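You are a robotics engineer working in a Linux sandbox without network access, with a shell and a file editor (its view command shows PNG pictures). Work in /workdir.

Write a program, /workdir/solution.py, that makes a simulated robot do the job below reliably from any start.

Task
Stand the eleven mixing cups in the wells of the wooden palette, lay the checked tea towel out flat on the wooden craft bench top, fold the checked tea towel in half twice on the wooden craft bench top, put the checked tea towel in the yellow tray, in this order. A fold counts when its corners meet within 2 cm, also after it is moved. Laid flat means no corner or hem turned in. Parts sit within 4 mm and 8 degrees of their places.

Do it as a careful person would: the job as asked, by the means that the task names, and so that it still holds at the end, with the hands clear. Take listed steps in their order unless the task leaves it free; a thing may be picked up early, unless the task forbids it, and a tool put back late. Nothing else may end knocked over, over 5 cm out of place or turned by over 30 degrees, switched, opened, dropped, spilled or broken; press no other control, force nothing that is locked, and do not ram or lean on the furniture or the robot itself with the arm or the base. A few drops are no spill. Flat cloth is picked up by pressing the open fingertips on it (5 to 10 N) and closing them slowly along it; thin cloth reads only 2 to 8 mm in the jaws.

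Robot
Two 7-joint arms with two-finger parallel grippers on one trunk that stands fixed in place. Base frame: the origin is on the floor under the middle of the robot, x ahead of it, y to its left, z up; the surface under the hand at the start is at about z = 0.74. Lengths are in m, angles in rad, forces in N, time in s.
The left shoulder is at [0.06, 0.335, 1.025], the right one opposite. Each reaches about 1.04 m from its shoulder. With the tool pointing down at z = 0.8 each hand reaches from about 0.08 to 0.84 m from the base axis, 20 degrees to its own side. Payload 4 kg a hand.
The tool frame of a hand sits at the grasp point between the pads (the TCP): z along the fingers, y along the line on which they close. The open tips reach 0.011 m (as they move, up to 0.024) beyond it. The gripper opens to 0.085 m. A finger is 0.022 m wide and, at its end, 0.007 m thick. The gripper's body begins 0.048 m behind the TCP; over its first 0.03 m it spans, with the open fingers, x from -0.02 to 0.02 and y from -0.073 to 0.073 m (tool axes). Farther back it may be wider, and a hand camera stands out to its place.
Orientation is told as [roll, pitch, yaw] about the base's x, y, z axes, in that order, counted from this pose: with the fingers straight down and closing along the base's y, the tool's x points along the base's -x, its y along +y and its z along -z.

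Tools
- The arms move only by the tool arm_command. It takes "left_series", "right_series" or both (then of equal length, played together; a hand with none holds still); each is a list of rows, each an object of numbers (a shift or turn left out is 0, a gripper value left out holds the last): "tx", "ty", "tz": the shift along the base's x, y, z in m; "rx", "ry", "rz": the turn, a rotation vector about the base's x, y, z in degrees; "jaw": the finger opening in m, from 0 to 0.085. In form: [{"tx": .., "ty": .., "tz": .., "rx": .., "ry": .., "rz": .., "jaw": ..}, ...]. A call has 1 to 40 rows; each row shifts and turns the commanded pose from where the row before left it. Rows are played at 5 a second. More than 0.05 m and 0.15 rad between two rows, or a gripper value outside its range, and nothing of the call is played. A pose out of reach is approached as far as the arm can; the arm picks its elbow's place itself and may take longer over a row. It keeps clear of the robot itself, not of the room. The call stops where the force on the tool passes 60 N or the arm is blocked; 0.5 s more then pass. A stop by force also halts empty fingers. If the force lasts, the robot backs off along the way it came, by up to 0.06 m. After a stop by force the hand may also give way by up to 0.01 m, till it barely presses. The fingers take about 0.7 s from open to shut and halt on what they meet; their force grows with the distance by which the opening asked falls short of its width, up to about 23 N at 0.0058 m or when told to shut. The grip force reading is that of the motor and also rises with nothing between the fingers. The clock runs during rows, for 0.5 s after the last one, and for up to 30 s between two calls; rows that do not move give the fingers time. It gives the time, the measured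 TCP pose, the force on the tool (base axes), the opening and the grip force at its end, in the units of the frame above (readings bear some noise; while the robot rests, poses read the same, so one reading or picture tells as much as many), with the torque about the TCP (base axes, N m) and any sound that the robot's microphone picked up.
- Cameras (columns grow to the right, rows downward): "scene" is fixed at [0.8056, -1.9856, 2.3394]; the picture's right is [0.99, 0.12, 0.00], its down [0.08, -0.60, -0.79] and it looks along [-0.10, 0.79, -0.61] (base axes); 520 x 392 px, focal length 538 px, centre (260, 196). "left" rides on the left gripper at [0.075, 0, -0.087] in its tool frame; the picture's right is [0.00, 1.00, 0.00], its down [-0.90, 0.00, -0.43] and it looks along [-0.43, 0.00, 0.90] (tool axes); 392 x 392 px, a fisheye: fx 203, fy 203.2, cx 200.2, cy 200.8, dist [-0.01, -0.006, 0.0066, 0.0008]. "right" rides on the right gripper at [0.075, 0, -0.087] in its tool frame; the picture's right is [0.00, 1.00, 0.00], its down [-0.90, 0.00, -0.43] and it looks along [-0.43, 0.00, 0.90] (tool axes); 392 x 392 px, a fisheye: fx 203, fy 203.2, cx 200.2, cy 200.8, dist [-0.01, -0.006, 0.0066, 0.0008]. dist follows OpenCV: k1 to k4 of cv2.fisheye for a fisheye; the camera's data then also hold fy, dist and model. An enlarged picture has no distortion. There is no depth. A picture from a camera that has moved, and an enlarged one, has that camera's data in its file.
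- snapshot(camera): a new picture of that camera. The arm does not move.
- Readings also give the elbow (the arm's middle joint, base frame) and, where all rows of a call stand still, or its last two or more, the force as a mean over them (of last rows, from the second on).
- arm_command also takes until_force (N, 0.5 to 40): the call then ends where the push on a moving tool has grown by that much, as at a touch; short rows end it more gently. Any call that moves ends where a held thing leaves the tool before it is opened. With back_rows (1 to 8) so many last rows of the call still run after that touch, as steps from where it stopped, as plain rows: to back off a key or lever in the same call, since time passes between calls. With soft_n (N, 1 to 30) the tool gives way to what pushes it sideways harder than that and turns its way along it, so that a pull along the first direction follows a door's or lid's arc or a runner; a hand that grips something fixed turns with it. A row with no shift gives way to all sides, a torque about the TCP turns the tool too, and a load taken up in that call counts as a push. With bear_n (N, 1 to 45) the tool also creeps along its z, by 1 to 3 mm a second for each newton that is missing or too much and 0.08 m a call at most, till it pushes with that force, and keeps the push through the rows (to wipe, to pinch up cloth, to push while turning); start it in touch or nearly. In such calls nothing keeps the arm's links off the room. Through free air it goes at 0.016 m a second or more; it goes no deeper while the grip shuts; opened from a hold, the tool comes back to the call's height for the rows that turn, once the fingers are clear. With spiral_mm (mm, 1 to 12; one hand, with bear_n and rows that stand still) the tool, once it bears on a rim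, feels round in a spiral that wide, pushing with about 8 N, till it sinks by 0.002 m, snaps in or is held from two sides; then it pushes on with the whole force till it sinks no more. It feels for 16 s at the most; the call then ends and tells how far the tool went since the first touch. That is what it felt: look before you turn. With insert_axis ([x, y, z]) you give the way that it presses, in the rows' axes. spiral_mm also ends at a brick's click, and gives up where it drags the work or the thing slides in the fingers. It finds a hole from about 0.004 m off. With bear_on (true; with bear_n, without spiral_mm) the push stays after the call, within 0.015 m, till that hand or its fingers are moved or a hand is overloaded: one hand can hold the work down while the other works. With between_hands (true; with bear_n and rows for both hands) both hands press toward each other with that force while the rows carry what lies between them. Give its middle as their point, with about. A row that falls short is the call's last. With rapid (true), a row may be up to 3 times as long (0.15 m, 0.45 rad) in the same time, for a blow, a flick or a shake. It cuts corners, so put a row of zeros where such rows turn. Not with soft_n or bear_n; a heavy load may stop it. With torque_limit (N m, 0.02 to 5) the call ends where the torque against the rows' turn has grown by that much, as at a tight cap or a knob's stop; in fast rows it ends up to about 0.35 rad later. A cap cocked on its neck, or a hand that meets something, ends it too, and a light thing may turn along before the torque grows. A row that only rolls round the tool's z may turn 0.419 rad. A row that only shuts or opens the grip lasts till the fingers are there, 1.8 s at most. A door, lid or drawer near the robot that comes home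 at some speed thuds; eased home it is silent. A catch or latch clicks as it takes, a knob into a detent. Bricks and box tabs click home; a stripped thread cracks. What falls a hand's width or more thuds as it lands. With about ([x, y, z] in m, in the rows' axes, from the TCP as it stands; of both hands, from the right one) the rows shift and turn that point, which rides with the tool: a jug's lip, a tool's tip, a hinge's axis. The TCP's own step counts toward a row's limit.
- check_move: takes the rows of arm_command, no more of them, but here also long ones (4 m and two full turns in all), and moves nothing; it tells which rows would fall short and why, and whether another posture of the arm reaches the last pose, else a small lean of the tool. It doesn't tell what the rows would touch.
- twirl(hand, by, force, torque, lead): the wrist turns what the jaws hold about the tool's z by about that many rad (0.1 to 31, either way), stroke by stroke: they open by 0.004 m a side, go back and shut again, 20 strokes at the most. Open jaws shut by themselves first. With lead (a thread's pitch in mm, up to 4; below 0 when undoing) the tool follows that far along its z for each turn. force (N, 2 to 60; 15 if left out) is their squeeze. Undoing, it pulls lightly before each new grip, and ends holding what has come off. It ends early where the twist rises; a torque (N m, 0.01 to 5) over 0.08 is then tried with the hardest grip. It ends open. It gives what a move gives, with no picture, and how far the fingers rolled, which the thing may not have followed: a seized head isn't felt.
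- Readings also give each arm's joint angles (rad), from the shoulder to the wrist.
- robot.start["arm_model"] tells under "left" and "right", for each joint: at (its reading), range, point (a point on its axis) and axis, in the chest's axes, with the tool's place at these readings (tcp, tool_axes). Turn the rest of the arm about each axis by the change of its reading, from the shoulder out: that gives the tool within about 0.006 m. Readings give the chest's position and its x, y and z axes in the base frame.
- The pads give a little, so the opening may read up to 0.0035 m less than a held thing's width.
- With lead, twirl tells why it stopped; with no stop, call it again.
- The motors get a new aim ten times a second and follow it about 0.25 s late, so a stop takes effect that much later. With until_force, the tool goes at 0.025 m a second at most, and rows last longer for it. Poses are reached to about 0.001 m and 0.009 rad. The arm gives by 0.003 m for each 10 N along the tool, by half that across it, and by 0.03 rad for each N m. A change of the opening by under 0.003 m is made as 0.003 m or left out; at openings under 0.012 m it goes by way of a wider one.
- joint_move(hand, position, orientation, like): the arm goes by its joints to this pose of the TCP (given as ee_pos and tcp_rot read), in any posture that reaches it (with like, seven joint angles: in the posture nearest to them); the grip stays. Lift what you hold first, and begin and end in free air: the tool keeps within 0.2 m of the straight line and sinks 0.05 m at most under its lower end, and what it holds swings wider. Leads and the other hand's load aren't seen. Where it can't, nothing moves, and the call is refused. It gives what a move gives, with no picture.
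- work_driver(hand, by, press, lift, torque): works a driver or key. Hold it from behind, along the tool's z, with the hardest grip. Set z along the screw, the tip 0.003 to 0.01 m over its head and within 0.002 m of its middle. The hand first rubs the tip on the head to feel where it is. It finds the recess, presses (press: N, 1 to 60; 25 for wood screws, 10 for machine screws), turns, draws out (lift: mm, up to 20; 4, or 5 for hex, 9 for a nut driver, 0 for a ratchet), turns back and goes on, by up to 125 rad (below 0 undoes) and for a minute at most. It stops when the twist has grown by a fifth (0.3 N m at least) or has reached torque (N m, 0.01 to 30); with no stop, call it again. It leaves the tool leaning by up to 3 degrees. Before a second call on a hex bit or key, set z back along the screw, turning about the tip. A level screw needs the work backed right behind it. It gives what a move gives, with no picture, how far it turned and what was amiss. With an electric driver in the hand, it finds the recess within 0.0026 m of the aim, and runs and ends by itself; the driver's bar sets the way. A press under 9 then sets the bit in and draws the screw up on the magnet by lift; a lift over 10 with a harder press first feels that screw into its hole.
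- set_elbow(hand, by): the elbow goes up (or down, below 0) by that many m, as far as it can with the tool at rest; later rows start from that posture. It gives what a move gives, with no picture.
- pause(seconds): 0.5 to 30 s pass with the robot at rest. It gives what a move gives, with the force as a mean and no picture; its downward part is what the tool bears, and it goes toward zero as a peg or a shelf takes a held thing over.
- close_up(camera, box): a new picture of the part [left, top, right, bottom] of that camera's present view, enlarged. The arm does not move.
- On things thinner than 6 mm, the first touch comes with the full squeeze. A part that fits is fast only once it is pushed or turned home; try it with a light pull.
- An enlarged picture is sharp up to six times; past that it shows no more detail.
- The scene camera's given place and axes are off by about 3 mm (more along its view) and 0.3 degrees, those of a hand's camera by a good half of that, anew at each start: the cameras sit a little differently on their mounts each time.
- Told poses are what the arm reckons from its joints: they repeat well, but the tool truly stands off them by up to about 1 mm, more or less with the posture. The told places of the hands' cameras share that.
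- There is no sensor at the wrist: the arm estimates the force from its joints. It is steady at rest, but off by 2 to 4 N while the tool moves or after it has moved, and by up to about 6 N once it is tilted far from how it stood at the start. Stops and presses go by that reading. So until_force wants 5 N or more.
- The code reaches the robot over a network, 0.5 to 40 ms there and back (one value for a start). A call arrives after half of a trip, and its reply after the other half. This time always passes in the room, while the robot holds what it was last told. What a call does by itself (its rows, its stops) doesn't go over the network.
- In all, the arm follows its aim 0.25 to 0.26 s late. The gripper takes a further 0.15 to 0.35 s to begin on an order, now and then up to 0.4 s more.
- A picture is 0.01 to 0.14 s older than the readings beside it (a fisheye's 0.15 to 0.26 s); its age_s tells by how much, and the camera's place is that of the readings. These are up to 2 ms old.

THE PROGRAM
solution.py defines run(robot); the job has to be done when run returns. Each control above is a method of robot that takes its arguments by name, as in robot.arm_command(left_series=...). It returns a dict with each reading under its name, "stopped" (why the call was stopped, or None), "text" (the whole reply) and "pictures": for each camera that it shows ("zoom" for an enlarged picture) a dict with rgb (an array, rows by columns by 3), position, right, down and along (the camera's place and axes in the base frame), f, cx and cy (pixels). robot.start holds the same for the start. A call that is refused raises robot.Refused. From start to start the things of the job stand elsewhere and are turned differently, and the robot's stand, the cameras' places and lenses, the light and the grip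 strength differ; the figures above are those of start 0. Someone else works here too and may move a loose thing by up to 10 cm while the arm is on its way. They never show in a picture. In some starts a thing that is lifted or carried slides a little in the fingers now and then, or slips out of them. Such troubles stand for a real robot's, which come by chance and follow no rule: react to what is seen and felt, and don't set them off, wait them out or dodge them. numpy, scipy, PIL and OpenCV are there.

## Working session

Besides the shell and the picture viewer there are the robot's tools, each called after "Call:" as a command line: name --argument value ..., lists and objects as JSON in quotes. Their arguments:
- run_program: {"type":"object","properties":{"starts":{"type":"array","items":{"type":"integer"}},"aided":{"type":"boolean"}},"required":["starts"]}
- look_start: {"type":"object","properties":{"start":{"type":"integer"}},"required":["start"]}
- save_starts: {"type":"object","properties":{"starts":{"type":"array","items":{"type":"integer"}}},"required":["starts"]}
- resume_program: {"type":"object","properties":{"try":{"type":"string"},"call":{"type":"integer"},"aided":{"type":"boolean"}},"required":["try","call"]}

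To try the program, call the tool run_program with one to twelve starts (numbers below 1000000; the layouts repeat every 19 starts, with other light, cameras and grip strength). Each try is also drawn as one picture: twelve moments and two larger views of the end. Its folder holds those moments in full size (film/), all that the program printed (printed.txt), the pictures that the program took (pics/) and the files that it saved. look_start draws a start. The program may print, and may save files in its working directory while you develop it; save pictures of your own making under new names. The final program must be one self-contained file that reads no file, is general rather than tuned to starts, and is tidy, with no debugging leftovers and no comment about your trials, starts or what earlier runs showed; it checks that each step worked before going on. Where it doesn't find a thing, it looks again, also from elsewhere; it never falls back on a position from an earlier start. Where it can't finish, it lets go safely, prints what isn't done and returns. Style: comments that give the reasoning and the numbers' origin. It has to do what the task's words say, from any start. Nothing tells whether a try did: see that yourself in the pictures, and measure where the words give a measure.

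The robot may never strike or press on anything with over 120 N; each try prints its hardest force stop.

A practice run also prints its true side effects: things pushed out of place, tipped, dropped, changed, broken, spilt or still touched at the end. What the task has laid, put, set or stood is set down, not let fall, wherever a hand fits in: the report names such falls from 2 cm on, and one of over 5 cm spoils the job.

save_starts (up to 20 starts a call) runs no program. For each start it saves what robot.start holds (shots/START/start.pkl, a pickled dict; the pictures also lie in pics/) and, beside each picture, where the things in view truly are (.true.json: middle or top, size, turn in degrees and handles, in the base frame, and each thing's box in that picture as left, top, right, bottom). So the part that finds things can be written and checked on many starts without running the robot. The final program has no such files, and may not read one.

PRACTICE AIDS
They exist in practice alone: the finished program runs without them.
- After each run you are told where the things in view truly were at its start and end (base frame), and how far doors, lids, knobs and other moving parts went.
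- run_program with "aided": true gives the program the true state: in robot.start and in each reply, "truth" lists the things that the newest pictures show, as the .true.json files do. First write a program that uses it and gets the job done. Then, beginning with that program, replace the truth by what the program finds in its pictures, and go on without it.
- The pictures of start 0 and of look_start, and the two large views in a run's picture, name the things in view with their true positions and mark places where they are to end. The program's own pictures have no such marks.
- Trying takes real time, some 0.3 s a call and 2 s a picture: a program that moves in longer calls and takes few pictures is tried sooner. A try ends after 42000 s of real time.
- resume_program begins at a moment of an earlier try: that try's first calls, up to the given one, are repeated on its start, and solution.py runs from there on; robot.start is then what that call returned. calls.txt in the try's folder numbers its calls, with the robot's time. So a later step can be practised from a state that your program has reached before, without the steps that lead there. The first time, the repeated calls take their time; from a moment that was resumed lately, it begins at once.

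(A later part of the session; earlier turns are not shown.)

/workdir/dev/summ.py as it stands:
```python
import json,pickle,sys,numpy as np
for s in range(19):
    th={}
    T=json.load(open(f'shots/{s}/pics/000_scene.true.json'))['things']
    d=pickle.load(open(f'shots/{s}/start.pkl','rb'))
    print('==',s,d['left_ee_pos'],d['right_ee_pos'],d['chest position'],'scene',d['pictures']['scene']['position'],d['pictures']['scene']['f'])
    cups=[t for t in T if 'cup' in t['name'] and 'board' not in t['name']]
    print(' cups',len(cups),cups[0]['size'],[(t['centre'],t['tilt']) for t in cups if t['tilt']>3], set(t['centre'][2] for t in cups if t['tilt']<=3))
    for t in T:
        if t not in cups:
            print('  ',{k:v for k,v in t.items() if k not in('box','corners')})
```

View /workdir/view/m_scene0.jpg

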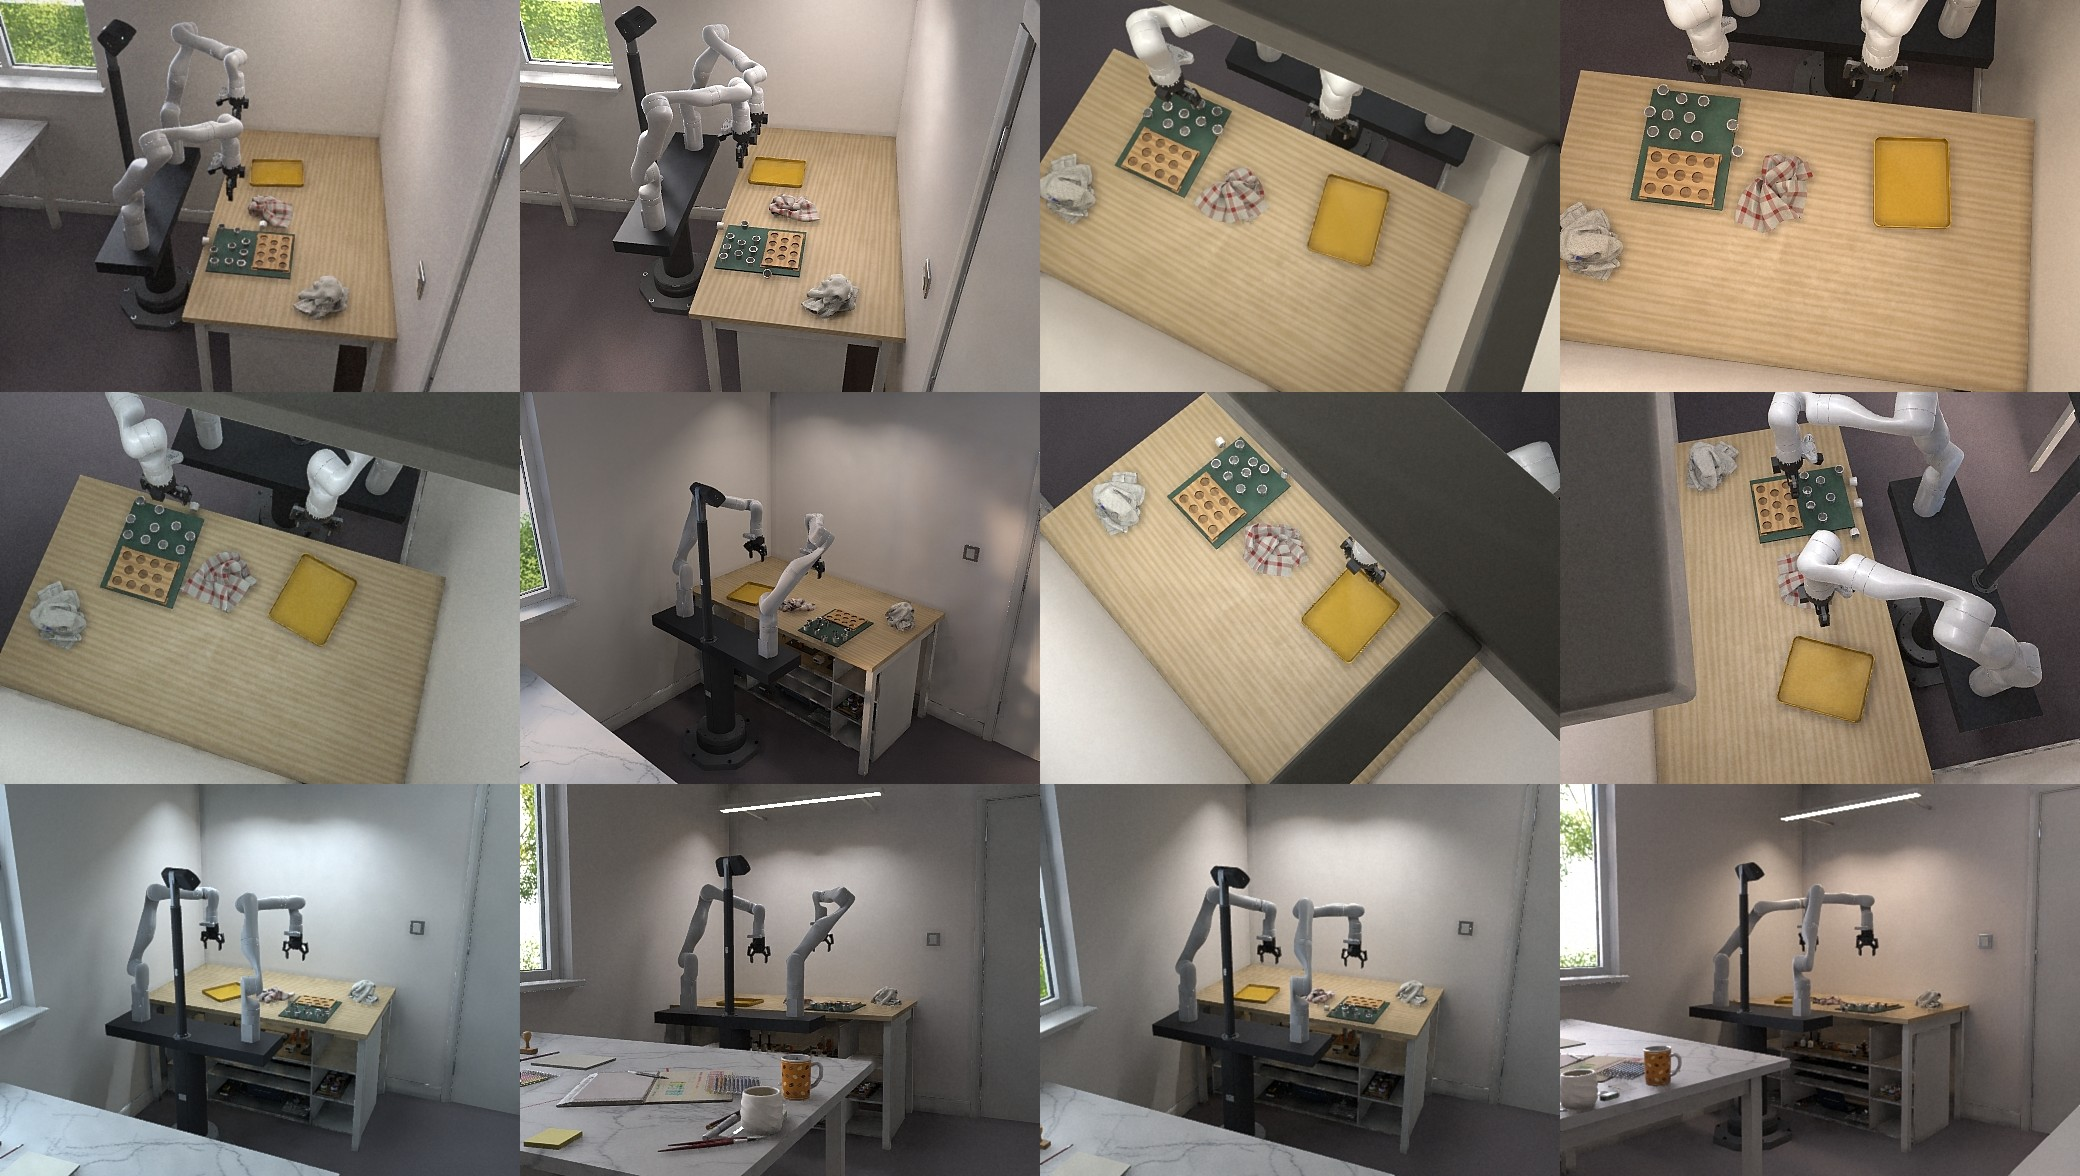

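View /workdir/view/m_right0.jpg

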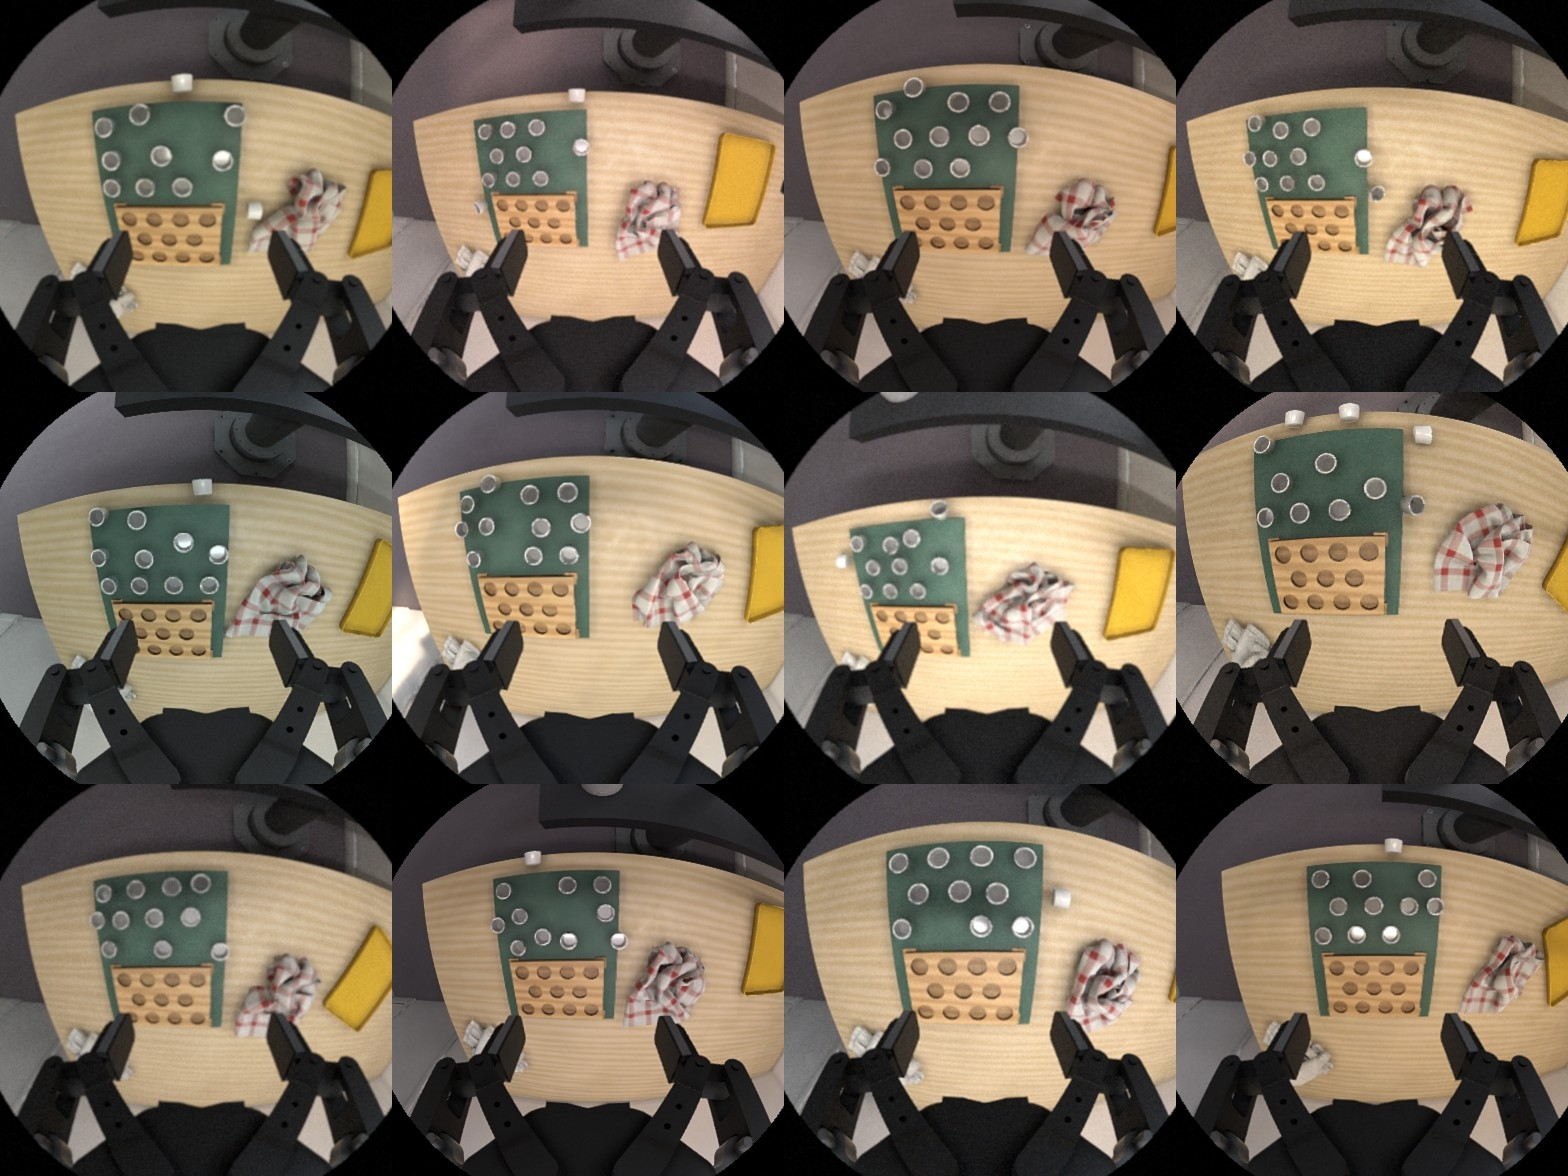

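View /workdir/view/m_left0.jpg

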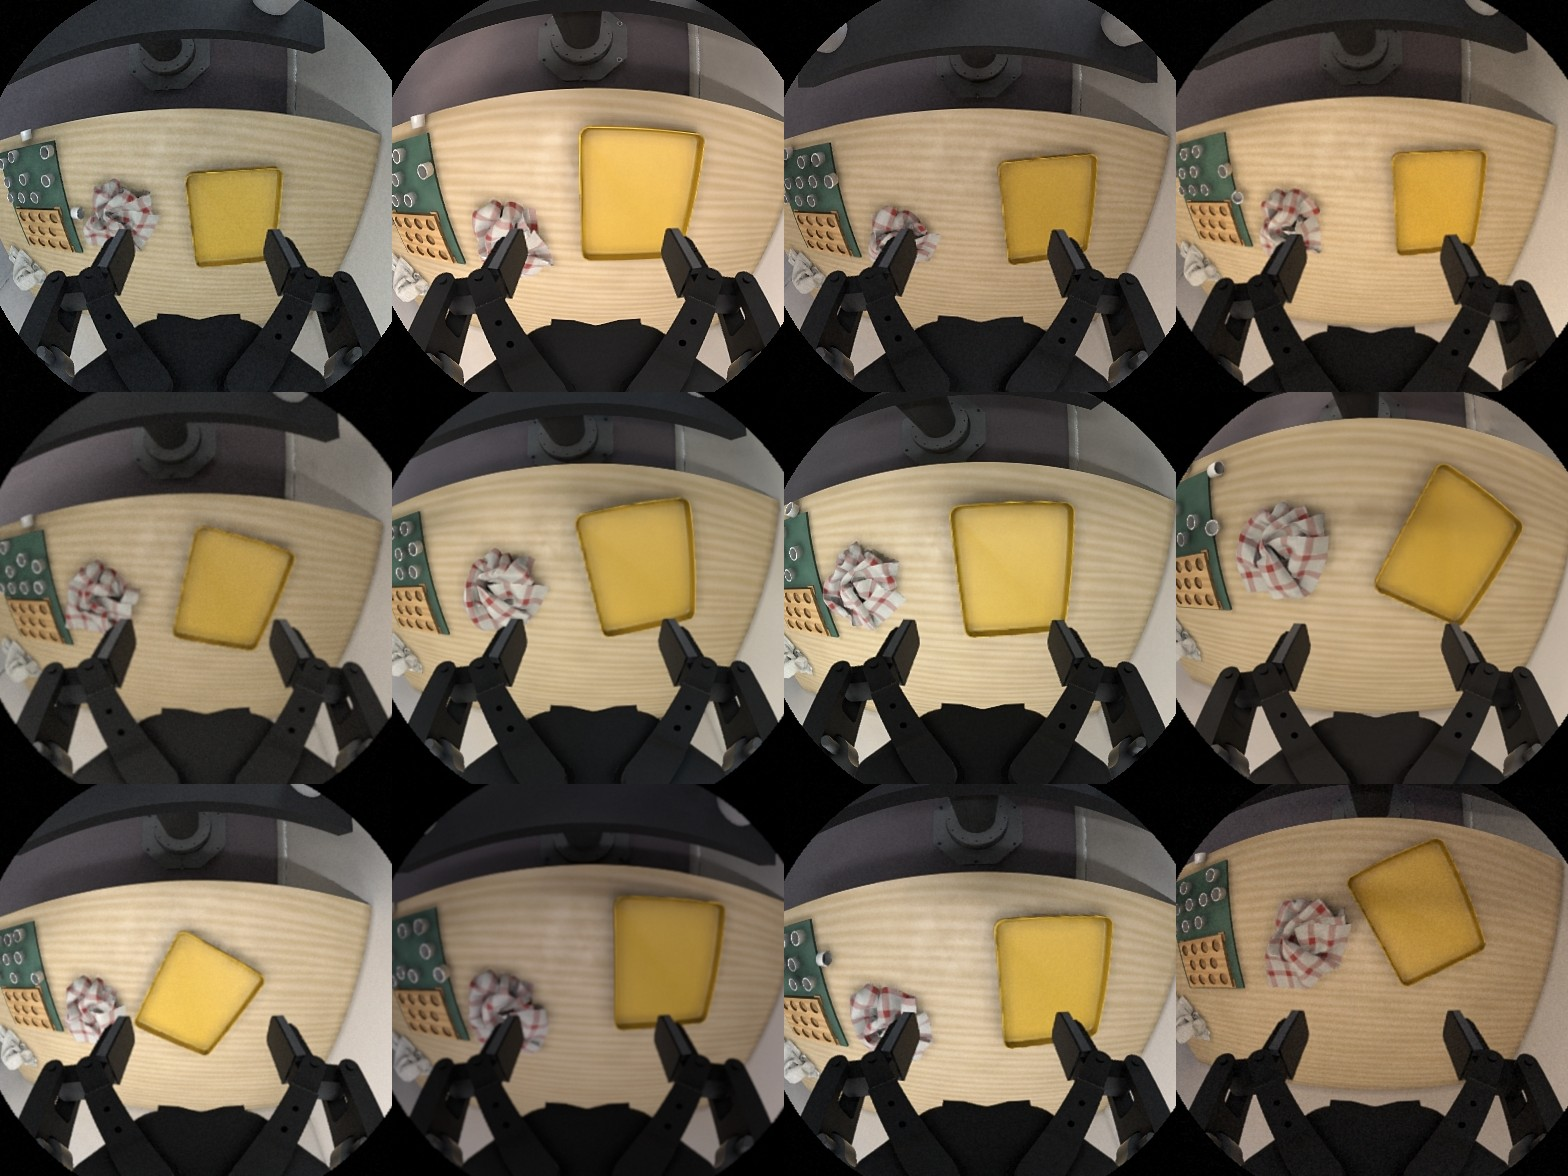

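```bash
cd /workdir
cat > dev/x_base.py <<'E'
import numpy as np, cv2, pickle, time, os
from scipy.spatial.transform import Rotation as Rot
R0=np.diag([-1.,1.,-1.])
def rot(yaw=0,pitch=0,roll=0):
    return Rot.from_euler('xyz',[roll,pitch,yaw],degrees=True).as_matrix()@R0
class Bot:
    def __init__(s,robot):
        s.r=robot; s.last=robot.start; s.n=0
    def pos(s,h): return np.array(s.last[h+'_ee_pos'])
    def R(s,h): return Rot.from_euler('xyz',s.last[h+'_tcp_rot']).as_matrix()@R0
    def rows(s,p0,R_0,p1,R_1,n,jaw=None):
        d=(np.array(p1)-p0)/n; w=np.degrees(Rot.from_matrix(R_1@R_0.T).as_rotvec())/n
        r=dict(tx=d[0],ty=d[1],tz=d[2],rx=w[0],ry=w[1],rz=w[2]); r={k:float(v) for k,v in r.items()}
        if jaw is not None: r['jaw']=jaw
        return [dict(r) for _ in range(n)]
    def cmd(s,**k):
        s.last=s.r.arm_command(**k)
        if s.last['stopped']: print('STOP',s.last['stopped'])
        return s.last
    def move(s,h,p=None,R=None,jaw=None,step=0.04,**k):
        return s.move2({h:(p,R,jaw)},step,**k)
    def move2(s,T,step=0.04,**k):
        n=1;TT={}
        for h,(p,R,jaw) in T.items():
            p=s.pos(h) if p is None else np.array(p); R=s.R(h) if R is None else R
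            TT[h]=(p,R,jaw)
            n=max(n,int(np.ceil(np.linalg.norm(p-s.pos(h))/step)),int(np.ceil(Rot.from_matrix(R@s.R(h).T).magnitude()/0.14)))
        n=min(n,40)
        return s.cmd(**{h+'_series':s.rows(s.pos(h),s.R(h),p,R,n,jaw) for h,(p,R,jaw) in TT.items()},**k)
    def jaw(s,h,w): return s.cmd(**{h+'_series':[dict(jaw=w)]})
    def save(s,tag,rep):
        s.n+=1
        pickle.dump(rep,open(f'r{s.n:03d}_{tag}.pkl','wb'))
    def snap(s,c,tag=''):
        rep=s.r.snapshot(camera=c); s.save(tag+c,rep); return rep
    def zoom(s,c,box,tag=''):
        rep=s.r.close_up(camera=c,box=[float(b) for b in box]); s.save(tag+c+'Z',rep); return rep
    def st(s,h,tag=''):
        L=s.last; print(tag,'t',L['t'],h,L[h+'_ee_pos'],L[h+'_tcp_rot'],'F',L[h+'_wrist_force'],'w',L[h+'_gripper_width'],L[h+'_gripper_force'],'q',L[h+'_joint angles'])
E
cat > dev/x1.py <<'E'
def run(robot):
    b=Bot(robot)
    print(os.getcwd(), [a for a in dir(robot) if not a.startswith('_')])
    t=time.time()
    r=b.move('right',[0.62,-0.33,0.88],rot()); print(time.time()-t, list(r.keys()), list(r['pictures'].keys())); print(r['text']); print(r.get('truth'))
    t=time.time(); r=b.snap('right'); print(time.time()-t, list(r.keys())); print(r['text'])
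    t=time.time(); r=b.zoom('right',[100,50,300,250]); print(time.time()-t, list(r.keys())); print(r['text']); print({k:(v if k!='rgb' else v.shape) for k,v in r['pictures']['zoom'].items()})
    b.move('right',[0.60,-0.17,0.83],rot()); b.st('right')
    b.snap('right'); b.zoom('right',[160,110,260,210])
    b.move('right',[0.66,-0.05,0.88],rot()); b.st('right')
    b.snap('right'); r=b.zoom('right',[90,10,310,230]);print({k:(v if k!='rgb' else v.shape) for k,v in r['pictures']['zoom'].items()})
    b.move('right',[0.474,-0.33,0.80],rot(),jaw=0.05); b.st('right')
    b.snap('right'); b.zoom('right',[140,160,260,280])
    b.move('right',[0.474,-0.33,0.775],rot(),step=0.01); b.st('right')
    for w in (0.04,0.035,0.031,0.027):
        b.jaw('right',w); b.st('right')
    b.move('right',[0.474,-0.33,0.83],rot(),step=0.02); b.st('right')
    b.snap('right'); r=b.zoom('right',[140,180,260,300])
    print(r['truth'])
    print(robot.check_move(right_series=[dict(tx=0.5)]))
    r=b.zoom('scene',[190,180,310,290]);print({k:(v if k!='rgb' else v.shape) for k,v in r['pictures']['zoom'].items()})
E
cat dev/x_base.py dev/x1.py > solution.py
```

```text
(no output)
```

Call:
run_program --starts '[0]' --aided true

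```text
start 0: the program ran to its end; ended at 14 s after 22 calls; force stops 0; side effects: mix cup5 is still touched; picture: runs/002_start0/film.png
truly, at the start (base frame, m): mixing cup middle [0.408, -0.211, 0.764], turned -147.0 degrees; mixing cup middle [0.354, -0.295, 0.756], turned 93.0 degrees; mixing cup middle [0.403, -0.363, 0.764], turned 1.0 degrees; mixing cup middle [0.418, -0.429, 0.764], turned -90.0 degrees; mixing cup middle [0.587, -0.161, 0.756], turned -178.0 degrees; mixing cup middle [0.474, -0.33, 0.764], turned -90.0 degrees; mixing cup middle [0.478, -0.422, 0.764], turned 21.0 degrees; mixing cup middle [0.483, -0.229, 0.764], turned 86.0 degrees; mixing cup middle [0.53, -0.297, 0.764], turned -90.0 degrees; mixing cup middle [0.53, -0.363, 0.764], turned -90.0 degrees; mixing cup middle [0.53, -0.429, 0.764], turned -90.0 degrees; checked tea towel middle [0.595, -0.036, 0.759], its own corners [[0.561, -0.076, 0.741], [0.527, 0.037, 0.741], [0.594, 0.078, 0.742], [0.683, -0.137, 0.741]], 30% lying open; wooden craft bench top top [0.745, -0.005, 0.74], turned -90.0 degrees; towel tray top [0.608, 0.261, 0.744], turned -85.0 degrees; cup board middle [0.56, -0.33, 0.748], turned -90.0 degrees; wooden palette middle [0.65, -0.33, 0.758], turned -90.0 degrees
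truly, at the end (base frame, m): mixing cup middle [0.408, -0.211, 0.764], turned -147.0 degrees; mixing cup middle [0.354, -0.295, 0.756], turned 93.0 degrees; mixing cup middle [0.403, -0.363, 0.764], turned 1.0 degrees; mixing cup middle [0.418, -0.429, 0.764], turned -90.0 degrees; mixing cup middle [0.587, -0.161, 0.756], turned -178.0 degrees; mixing cup middle [0.475, -0.331, 0.82], turned -90.0 degrees; mixing cup middle [0.478, -0.422, 0.764], turned 21.0 degrees; mixing cup middle [0.483, -0.229, 0.764], turned 86.0 degrees; mixing cup middle [0.53, -0.297, 0.764], turned -90.0 degrees; mixing cup middle [0.53, -0.363, 0.764], turned -90.0 degrees; mixing cup middle [0.53, -0.429, 0.764], turned -90.0 degrees; checked tea towel middle [0.595, -0.036, 0.759], its own corners [[0.561, -0.076, 0.741], [0.527, 0.037, 0.741], [0.594, 0.078, 0.742], [0.683, -0.137, 0.741]], 30% lying open; wooden craft bench top top [0.745, -0.005, 0.74], turned -90.0 degrees; towel tray top [0.608, 0.261, 0.744], turned -85.0 degrees; cup board middle [0.56, -0.33, 0.748], turned -90.0 degrees; wooden palette middle [0.65, -0.33, 0.758], turned -90.0 degrees
{'name': 'mixing cup', 'centre': [0.354, -0.295, 0.756], 'size': [0.034, 0.032, 0.026], 'yaw': 93.0, 'tilt': 89, 'foot_top_z': [0.739, 0.772]}, {'name': 'mixing cup', 'centre': [0.403, -0.363, 0.764], 'size': [0.034, 0.032, 0.026], 'yaw': 1.0, 'tilt': 0, 'foot_top_z': [0.751, 0.777]}, {'name': 'mixing cup', 'centre': [0.418, -0.429, 0.764], 'size': [0.034, 0.032, 0.026], 'yaw': -90.0, 'tilt': 0, 'foot_top_z': [0.751, 0.777]}, {'name': 'mixing cup', 'centre': [0.587, -0.161, 0.756], 'size': [0.034, 0.032, 0.026], 'yaw': -178.0, 'tilt': 87, 'foot_top_z': [0.732, 0.779]}, {'name': 'mixing cup', 'centre': [0.475, -0.331, 0.82], 'size':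 [0.034, 0.032, 0.026], 'yaw': -90.0, 'tilt': 0, 'foot_top_z': [0.807, 0.833]}, {'name': 'mixing cup', 'centre': [0.478, -0.422, 0.764], 'size': [0.034, 0.032, 0.026], 'yaw': 21.0, 'tilt': 0, 'foot_top_z': [0.751, 0.777]}, {'name': 'mixing cup', 'centre': [0.483, -0.229, 0.764], 'size': [0.034, 0.032, 0.026], 'yaw': 86.0, 'tilt': 0, 'foot_top_z': [0.751, 0.777]}, {'name': 'mixing cup', 'centre': [0.53, -0.297, 0.764], 'size': [0.034, 0.032, 0.026], 'yaw': -90.0, 'tilt': 0, 'foot_top_z': [0.751, 0.777]}, {'name': 'mixing cup', 'centre': [0.53, -0.363, 0.764], 'size': [0.034, 0.032, 0.026], 'yaw': -90.0, 'tilt': 0, 'foot_top_z': [0.751, 0.777]}, {'name': 'mixing cup', 'centre': [0.53, -0.429, 0.764], 'size': [0.034, 0.032, 0.026], 'yaw': -90.0, 'tilt': 0, 'foot_top_z': [0.751, 0.777]}, {'name': 'checked tea towel', 'centre': [0.595, -0.036, 0.759], 'corners': [[0.511, -0.081, 0.767], [0.696, -0.16, 0.751], [0.704, 0.014, 0.756], [0.531, 0.058, 0.755]], 'top_z': 0.802, 'own_corners': [[0.561, -0.076, 0.741], [0.527, 0.037, 0.741], [0.594, 0.078, 0.742], [0.683, -0.137, 0.741]], 'lies_open': 0.3}, {'name': 'wooden craft bench top', 'top': [0.745, -0.005, 0.74], 'size': [1.39, 0.79], 'yaw': -90.0}, {'name': 'towel tray', 'top': [0.608, 0.261, 0.744], 'size': [0.214, 0.264], 'yaw': -85.0}, {'name': 'cup board', 'centre': [0.56, -0.33, 0.748], 'size': [0.27, 0.35, 0.016], 'yaw': -90.0, 'tilt': 0, 'foot_top_z': [0.74, 0.756]}, {'name': 'wooden palette', 'centre': [0.65, -0.33, 0.758], 'size': [0.21, 0.148, 0.014], 'yaw': -90.0, 'tilt': 0, 'foot_top_z': [0.751, 0.765]}], 'pictures': {}}
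{'position': array([ 0.8056, -1.9856,  2.3394]), 'right': array([0.9922, 0.1246, 0.    ]), 'down': array([ 0.0758, -0.6037, -0.7936]), 'along': array([-0.0989,  0.7874, -0.6084]), 'f': 1919.0, 'cx': 295.6, 'cy': 57.0, 'age_s': 0.101, 'rgb': (392, 520, 3)}
```

```bash
cd /workdir; ls runs/002_start0 runs/002_start0/*/; cut -c1-400 runs/002_start0/printed.txt; cat runs/002_start0/calls.txt | cut -c1-200
```

```text
runs/002_start0:
calls.txt
film
film.png
pics
printed.txt
r001_right.pkl
r002_rightZ.pkl
r003_right.pkl
r004_rightZ.pkl
r005_right.pkl
r006_rightZ.pkl
r007_right.pkl
r008_rightZ.pkl
r009_right.pkl
r010_rightZ.pkl
r011_sceneZ.pkl
solution.py

runs/002_start0/film/:
00_0s.png
01_0s.png
02_7s.png
03_7s.png
04_7s.png
05_7s.png
06_12s.png
07_12s.png
08_12s.png
09_12s.png
10_14s.png
11_14s.png

runs/002_start0/pics/:
000_left.json
000_left.png
000_right.json
000_right.png
000_scene.json
000_scene.png
002_right.json
002_right.png
003_zoom.json
003_zoom.png
005_right.json
005_right.png
006_zoom.json
006_zoom.png
008_right.json
008_right.png
009_zoom.json
009_zoom.png
012_right.json
012_right.png
013_zoom.json
013_zoom.png
021_right.json
021_right.png
022_zoom.json
022_zoom.png
024_zoom.json
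024_zoom.png
/workdir/runs/002_start0 ['Refused', 'start']
3.9354660511016846 ['stopped', 'text', 't', 'left_ee_pos', 'left_tcp_rot', 'left_wrist_force', 'left_ft_torque', 'left_gripper_width', 'left_gripper_force', 'left_joint angles', 'left_elbow', 'right_ee_pos', 'right_tcp_rot', 'right_wrist_force', 'right_ft_torque', 'right_gripper_width', 'right_gripper_force', 'right_joint angles', 'right_elbow', "right joints allow a turn about the tool's z of", '
t: 1.9
left_ee_pos: [0.4262, 0.173, 1.0832]
left_tcp_rot: [0.0, -0.002, 0.002]
left_wrist_force: [0.1, 0.3, 0.2]
left_ft_torque: [0.11, -0.04, 0.02]
left_gripper_width: 0.0853
left_gripper_force: 0.0
left_joint angles: [-0.08, 0.265, -0.639, 1.485, 0.159, 1.442, 2.576]
left_elbow: [0.1658, 0.345, 1.4319]
right_ee_pos: [0.6196, -0.3301, 0.88]
right_tcp_rot: [0.002, 0.0, 0.0]
right_wrist_force: [0.0, 0.8, 1.6]
right_ft_torque: [-0.13, -0.16, -0.02]
right_gripper_width: 0.0853
right_gripper_force: 0.0
right_joint angles: [-0.506, 1.031, -1.154, 1.3, 0.927, 1.372, 2.531]
right_elbow: [0.3689, -0.5111, 1.2461]
right joints allow a turn about the tool's z of: [6.283, -0.698]
chest position: [-0.0001, 0.0, 1.0248]
chest axes: [[1.0, 0.0, 0.0], [0.0, 1.0, 0.0], [0.0, 0.0, 1.0]]
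[{'name': 'mixing cup', 'centre': [0.408, -0.211, 0.764], 'size': [0.034, 0.032, 0.026], 'yaw': -147.0, 'tilt': 0, 'foot_top_z': [0.751, 0.777]}, {'name': 'mixing cup', 'centre': [0.354, -0.295, 0.756], 'size': [0.034, 0.032, 0.026], 'yaw': 93.0, 'tilt': 89, 'foot_top_z': [0.739, 0.772]}, {'name': 'mixing cup', 'centre': [0.403, -0.363, 0.764], 'size': [0.034, 0.032, 0.026], 'yaw': 1.0, 'tilt': 0,
1.5221972465515137 ['stopped', 'text', 'taken', 'truth', 'pictures']
taken
0.8598730564117432 ['stopped', 'text', '1.39 times; it has an f, cx and cy of its own', 'truth', 'pictures']
1.39 times; it has an f, cx and cy of its own
{'position': array([ 0.5452, -0.3301,  0.9674]), 'right': array([2.e-04, 1.e+00, 9.e-04]), 'down': array([ 9.027e-01, -6.000e-04,  4.302e-01]), 'along': array([ 4.302e-01,  8.000e-04, -9.027e-01]), 'f': 282.4, 'cx': 196.3, 'cy': 305.2, 'age_s': 0.21, 'rgb': (392, 392, 3)}
 t 3.4 right [0.6004, -0.1703, 0.8301] [-0.005, 0.0, -0.002] F [-0.3, -2.0, 1.9] w 0.0853 0.1 q [-0.201, 1.089, -1.094, 1.335, 0.967, 1.283, 2.217]
 t 4.8 right [0.6605, -0.05, 0.8799] [-0.003, 0.004, -0.002] F [-0.1, -2.4, 2.3] w 0.0853 0.1 q [0.162, 1.183, -1.075, 0.733, 0.951, 1.56, 2.347]
{'position': array([ 0.5861, -0.0493,  0.9674]), 'right': array([ 0.0024,  1.    , -0.0035]), 'down': array([ 9.044e-01, -6.000e-04,  4.267e-01]), 'along': array([ 0.4267, -0.0042, -0.9044]), 'f': 203.4, 'cx': 196.3, 'cy': 349.3, 'age_s': 0.221, 'rgb': (392, 392, 3)}
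 t 7.2 right [0.4732, -0.3302, 0.8003] [0.004, -0.005, 0.0] F [0.3, -1.3, 1.9] w 0.0504 0.1 q [-0.689, 0.963, -1.136, 1.929, 1.065, 1.012, 2.185]
 t 8.4 right [0.4738, -0.3289, 0.7749] [0.004, -0.002, 0.002] F [-0.2, -1.9, 2.5] w 0.05 0.1 q [-0.661, 1.002, -1.084, 1.939, 1.121, 0.97, 2.149]
 t 9.5 right [0.4738, -0.3289, 0.7748] [0.004, -0.002, 0.002] F [-0.3, -1.8, 2.7] w 0.04 0.1 q [-0.661, 1.002, -1.084, 1.939, 1.121, 0.97, 2.149]
 t 10.4 right [0.4738, -0.3289, 0.7748] [0.004, -0.002, 0.002] F [-0.4, -1.8, 2.7] w 0.0352 0.0 q [-0.661, 1.002, -1.084, 1.939, 1.121, 0.97, 2.149]
 t 11.7 right [0.4738, -0.3289, 0.7749] [0.004, -0.002, 0.002] F [-0.4, -1.8, 2.6] w 0.0332 18.1 q [-0.661, 1.002, -1.086, 1.941, 1.121, 0.97, 2.149]
 t 12.4 right [0.4738, -0.3289, 0.7749] [0.004, -0.002, 0.002] F [-0.3, -1.8, 2.6] w 0.0332 18.0 q [-0.661, 1.002, -1.086, 1.939, 1.121, 0.97, 2.149]
 t 13.6 right [0.4749, -0.331, 0.8308] [0.002, 0.005, 0.0] F [0.3, -1.7, 2.0] w 0.0332 18.3 q [-0.71, 0.927, -1.194, 1.888, 0.993, 1.087, 2.238]
[{'name': 'mixing cup', 'centre': [0.408, -0.211, 0.764], 'size': [0.034, 0.032, 0.026], 'yaw': -147.0, 'tilt': 0, 'foot_top_z': [0.751, 0.777]}, {'name': 'mixing cup', 'centre': [0.354, -0.295, 0.756], 'size': [0.034, 0.032, 0.026], 'yaw': 93.0, 'tilt': 89, 'foot_top_z': [0.739, 0.772]}, {'name': 'mixing cup', 'centre': [0.403, -0.363, 0.764], 'size': [0.034, 0.032, 0.026], 'yaw': 1.0, 'tilt': 0,
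{'stopped': None, 'text': 'right hand would fall short: row 1 (row 1: joint 7 at its end (1 is at the shoulder); short by 0.192 m and 0.0 rad; no clear posture reaches the last pose from here)', 'right hand would fall short': 'row 1 (row 1: joint 7 at its end (1 is at the shoulder); short by 0.192 m and 0.0 rad; no clear posture reaches the last pose from here)', 'truth': [{'name': 'mixing cup', '
{'position': array([ 0.8056, -1.9856,  2.3394]), 'right': array([0.9922, 0.1246, 0.    ]), 'down': array([ 0.0758, -0.6037, -0.7936]), 'along': array([-0.0989,  0.7874, -0.6084]), 'f': 1919.0, 'cx': 295.6, 'cy': 57.0, 'age_s': 0.101, 'rgb': (392, 520, 3)}
1 1.9 s arm_command
2 1.9 s snapshot
3 1.9 s close_up
4 3.4 s arm_command
5 3.4 s snapshot
6 3.4 s close_up
7 4.8 s arm_command
8 4.8 s snapshot
9 4.8 s close_up
10 7.2 s arm_command
11 7.2 s snapshot
12 7.3 s close_up
13 8.4 s arm_command
14 9.5 s arm_command
15 10.4 s arm_command
16 11.7 s arm_command
17 12.4 s arm_command
18 13.6 s arm_command
19 13.6 s snapshot
20 13.7 s close_up
21 13.7 s check_move
22 13.7 s close_up
```

View /workdir/runs/002_start0/film.png

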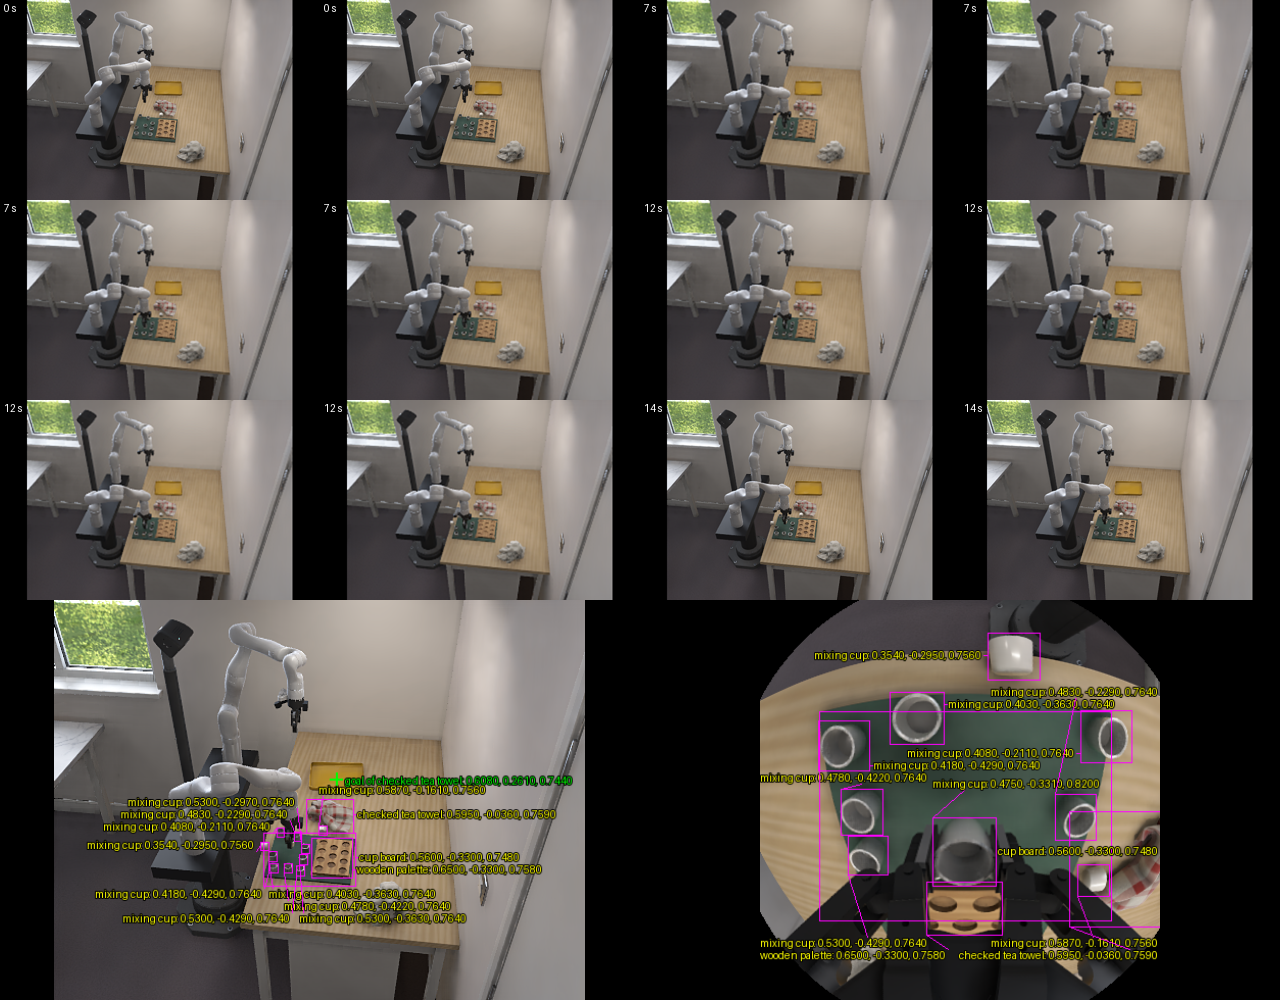

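```bash
cd /workdir && cat > dev/mont.py <<'E'
import sys,cv2,numpy as np,os
def mont(ims,out,cols=4,size=None,labels=None):
    ims=[cv2.imread(i) if isinstance(i,str) else i for i in ims]
    if size: ims=[cv2.resize(i,(int(i.shape[1]*size/i.shape[0]),size),interpolation=cv2.INTER_AREA) for i in ims]
    h=max(i.shape[0] for i in ims); w=max(i.shape[1] for i in ims); cols=min(cols,len(ims))
    M=np.zeros((h*((len(ims)+cols-1)//cols),w*cols,3),np.uint8)
    for k,i in enumerate(ims):
        if i.ndim==2: i=np.dstack([i]*3)
        y,x=(k//cols)*h,(k%cols)*w
        M[y:y+i.shape[0],x:x+i.shape[1]]=i
        if labels: cv2.putText(M,str(labels[k]),(x+3,y+13),0,0.45,(0,0,0),3);cv2.putText(M,str(labels[k]),(x+3,y+13),0,0.45,(0,255,0),1)
    cv2.imwrite(out,M,[cv2.IMWRITE_JPEG_QUALITY,90])
if __name__=='__main__':
    cols,size=int(sys.argv[1]),int(sys.argv[2]); f=sys.argv[3:]
    mont(f,'/workdir/view/m.jpg',cols,size or None,[os.path.basename(x)[:-4] for x in f])
E
python3 dev/mont.py 4 0 runs/002_start0/pics/0{02,03,05,06,08,09,12,13,21,22}*.png
```

```text
(no output)
```

View /workdir/view/m.jpg

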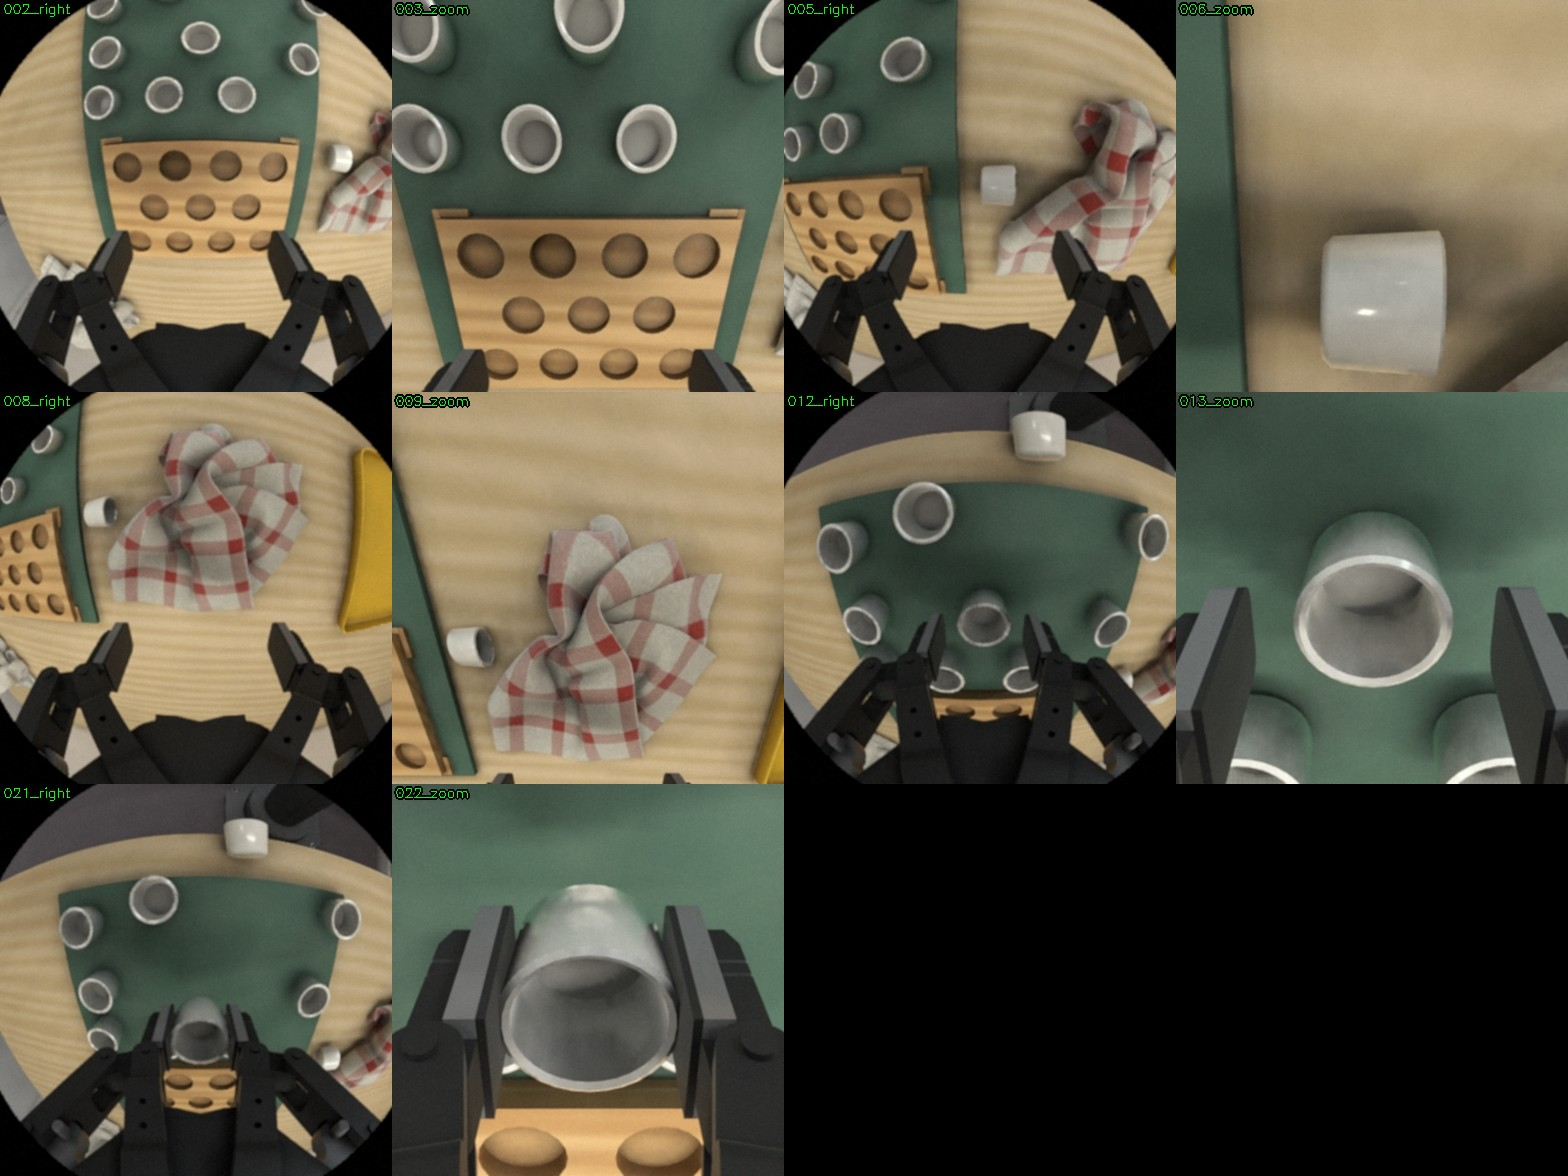

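```bash
cd /workdir && cat >> dev/x_base.py <<'E'
def towel(rep):
    for t in rep.get('truth',[]):
        if 'tea towel' in t['name']: return t
def tw(rep,tag=''):
    t=towel(rep); print(tag,'towel',None if t is None else (t['own_corners'],t['lies_open'],t['top_z']),'real',round(time.time()-T0))
    return t
T0=time.time()
def pinch(b,h,xy,yaw,w=0.04,F=7):
    b.move(h,[xy[0],xy[1],0.82],rot(yaw),jaw=w)
    b.move(h,[xy[0],xy[1],0.775],rot(yaw),step=0.02); b.st(h,'above')
    b.cmd(**{h+'_series':[dict(tz=-0.004)]*5},until_force=5); b.st(h,'touch')
    r=b.cmd(**{h+'_series':[dict(jaw=w)]*3+[dict(jaw=float(x)) for x in np.linspace(w,0,9)[1:]]+[dict(jaw=0)]*2},bear_n=F); b.st(h,'shut')
E
cat > dev/x2.py <<'E'
def run(robot):
    b=Bot(robot)
    t=tw(robot.start); C=np.array(t['own_corners']); c=np.array(t['centre'])
    def inset(k): 
        d=(c-C[k])[:2]; return C[k][:2]+0.018*d/np.linalg.norm(d)
    b.move('left',[0.5,0.25,0.95],rot())
    pinch(b,'right',inset(3),45); tw(b.snap('right'))
    b.move('right',b.pos('right')+[0,0,0.04]); b.st('right'); tw(b.zoom('right',[140,160,260,280]))
    pinch(b,'left',inset(2),-60); tw(b.snap('left'))
    b.move('left',b.pos('left')+[0,0,0.04]); b.st('left'); tw(b.zoom('left',[140,160,260,280]))
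    b.move2({h:(b.pos(h)+[0,0,0.35],None,None) for h in ('left','right')}); tw(b.zoom('scene',[200,90,360,250]))
    b.move2({'left':([0.6,0.09,1.15],None,None),'right':([0.6,-0.13,1.15],None,None)}); tw(b.zoom('scene',[200,90,360,250]))
    for i in range(14):
        b.cmd(left_series=[dict(ty=0.005)],right_series=[dict(ty=-0.005)])
        print(b.pos('left')[1]-b.pos('right')[1],b.last['left_wrist_force'],b.last['right_wrist_force'],b.last['left_gripper_width'],b.last['right_gripper_width']); tw(b.last)
        if abs(b.last['left_wrist_force'][1]-b.last['right_wrist_force'][1])>12: break
    tw(b.zoom('scene',[200,90,360,250]))
E
cat dev/x_base.py dev/x2.py > solution.py
```

```text
(no output)
```

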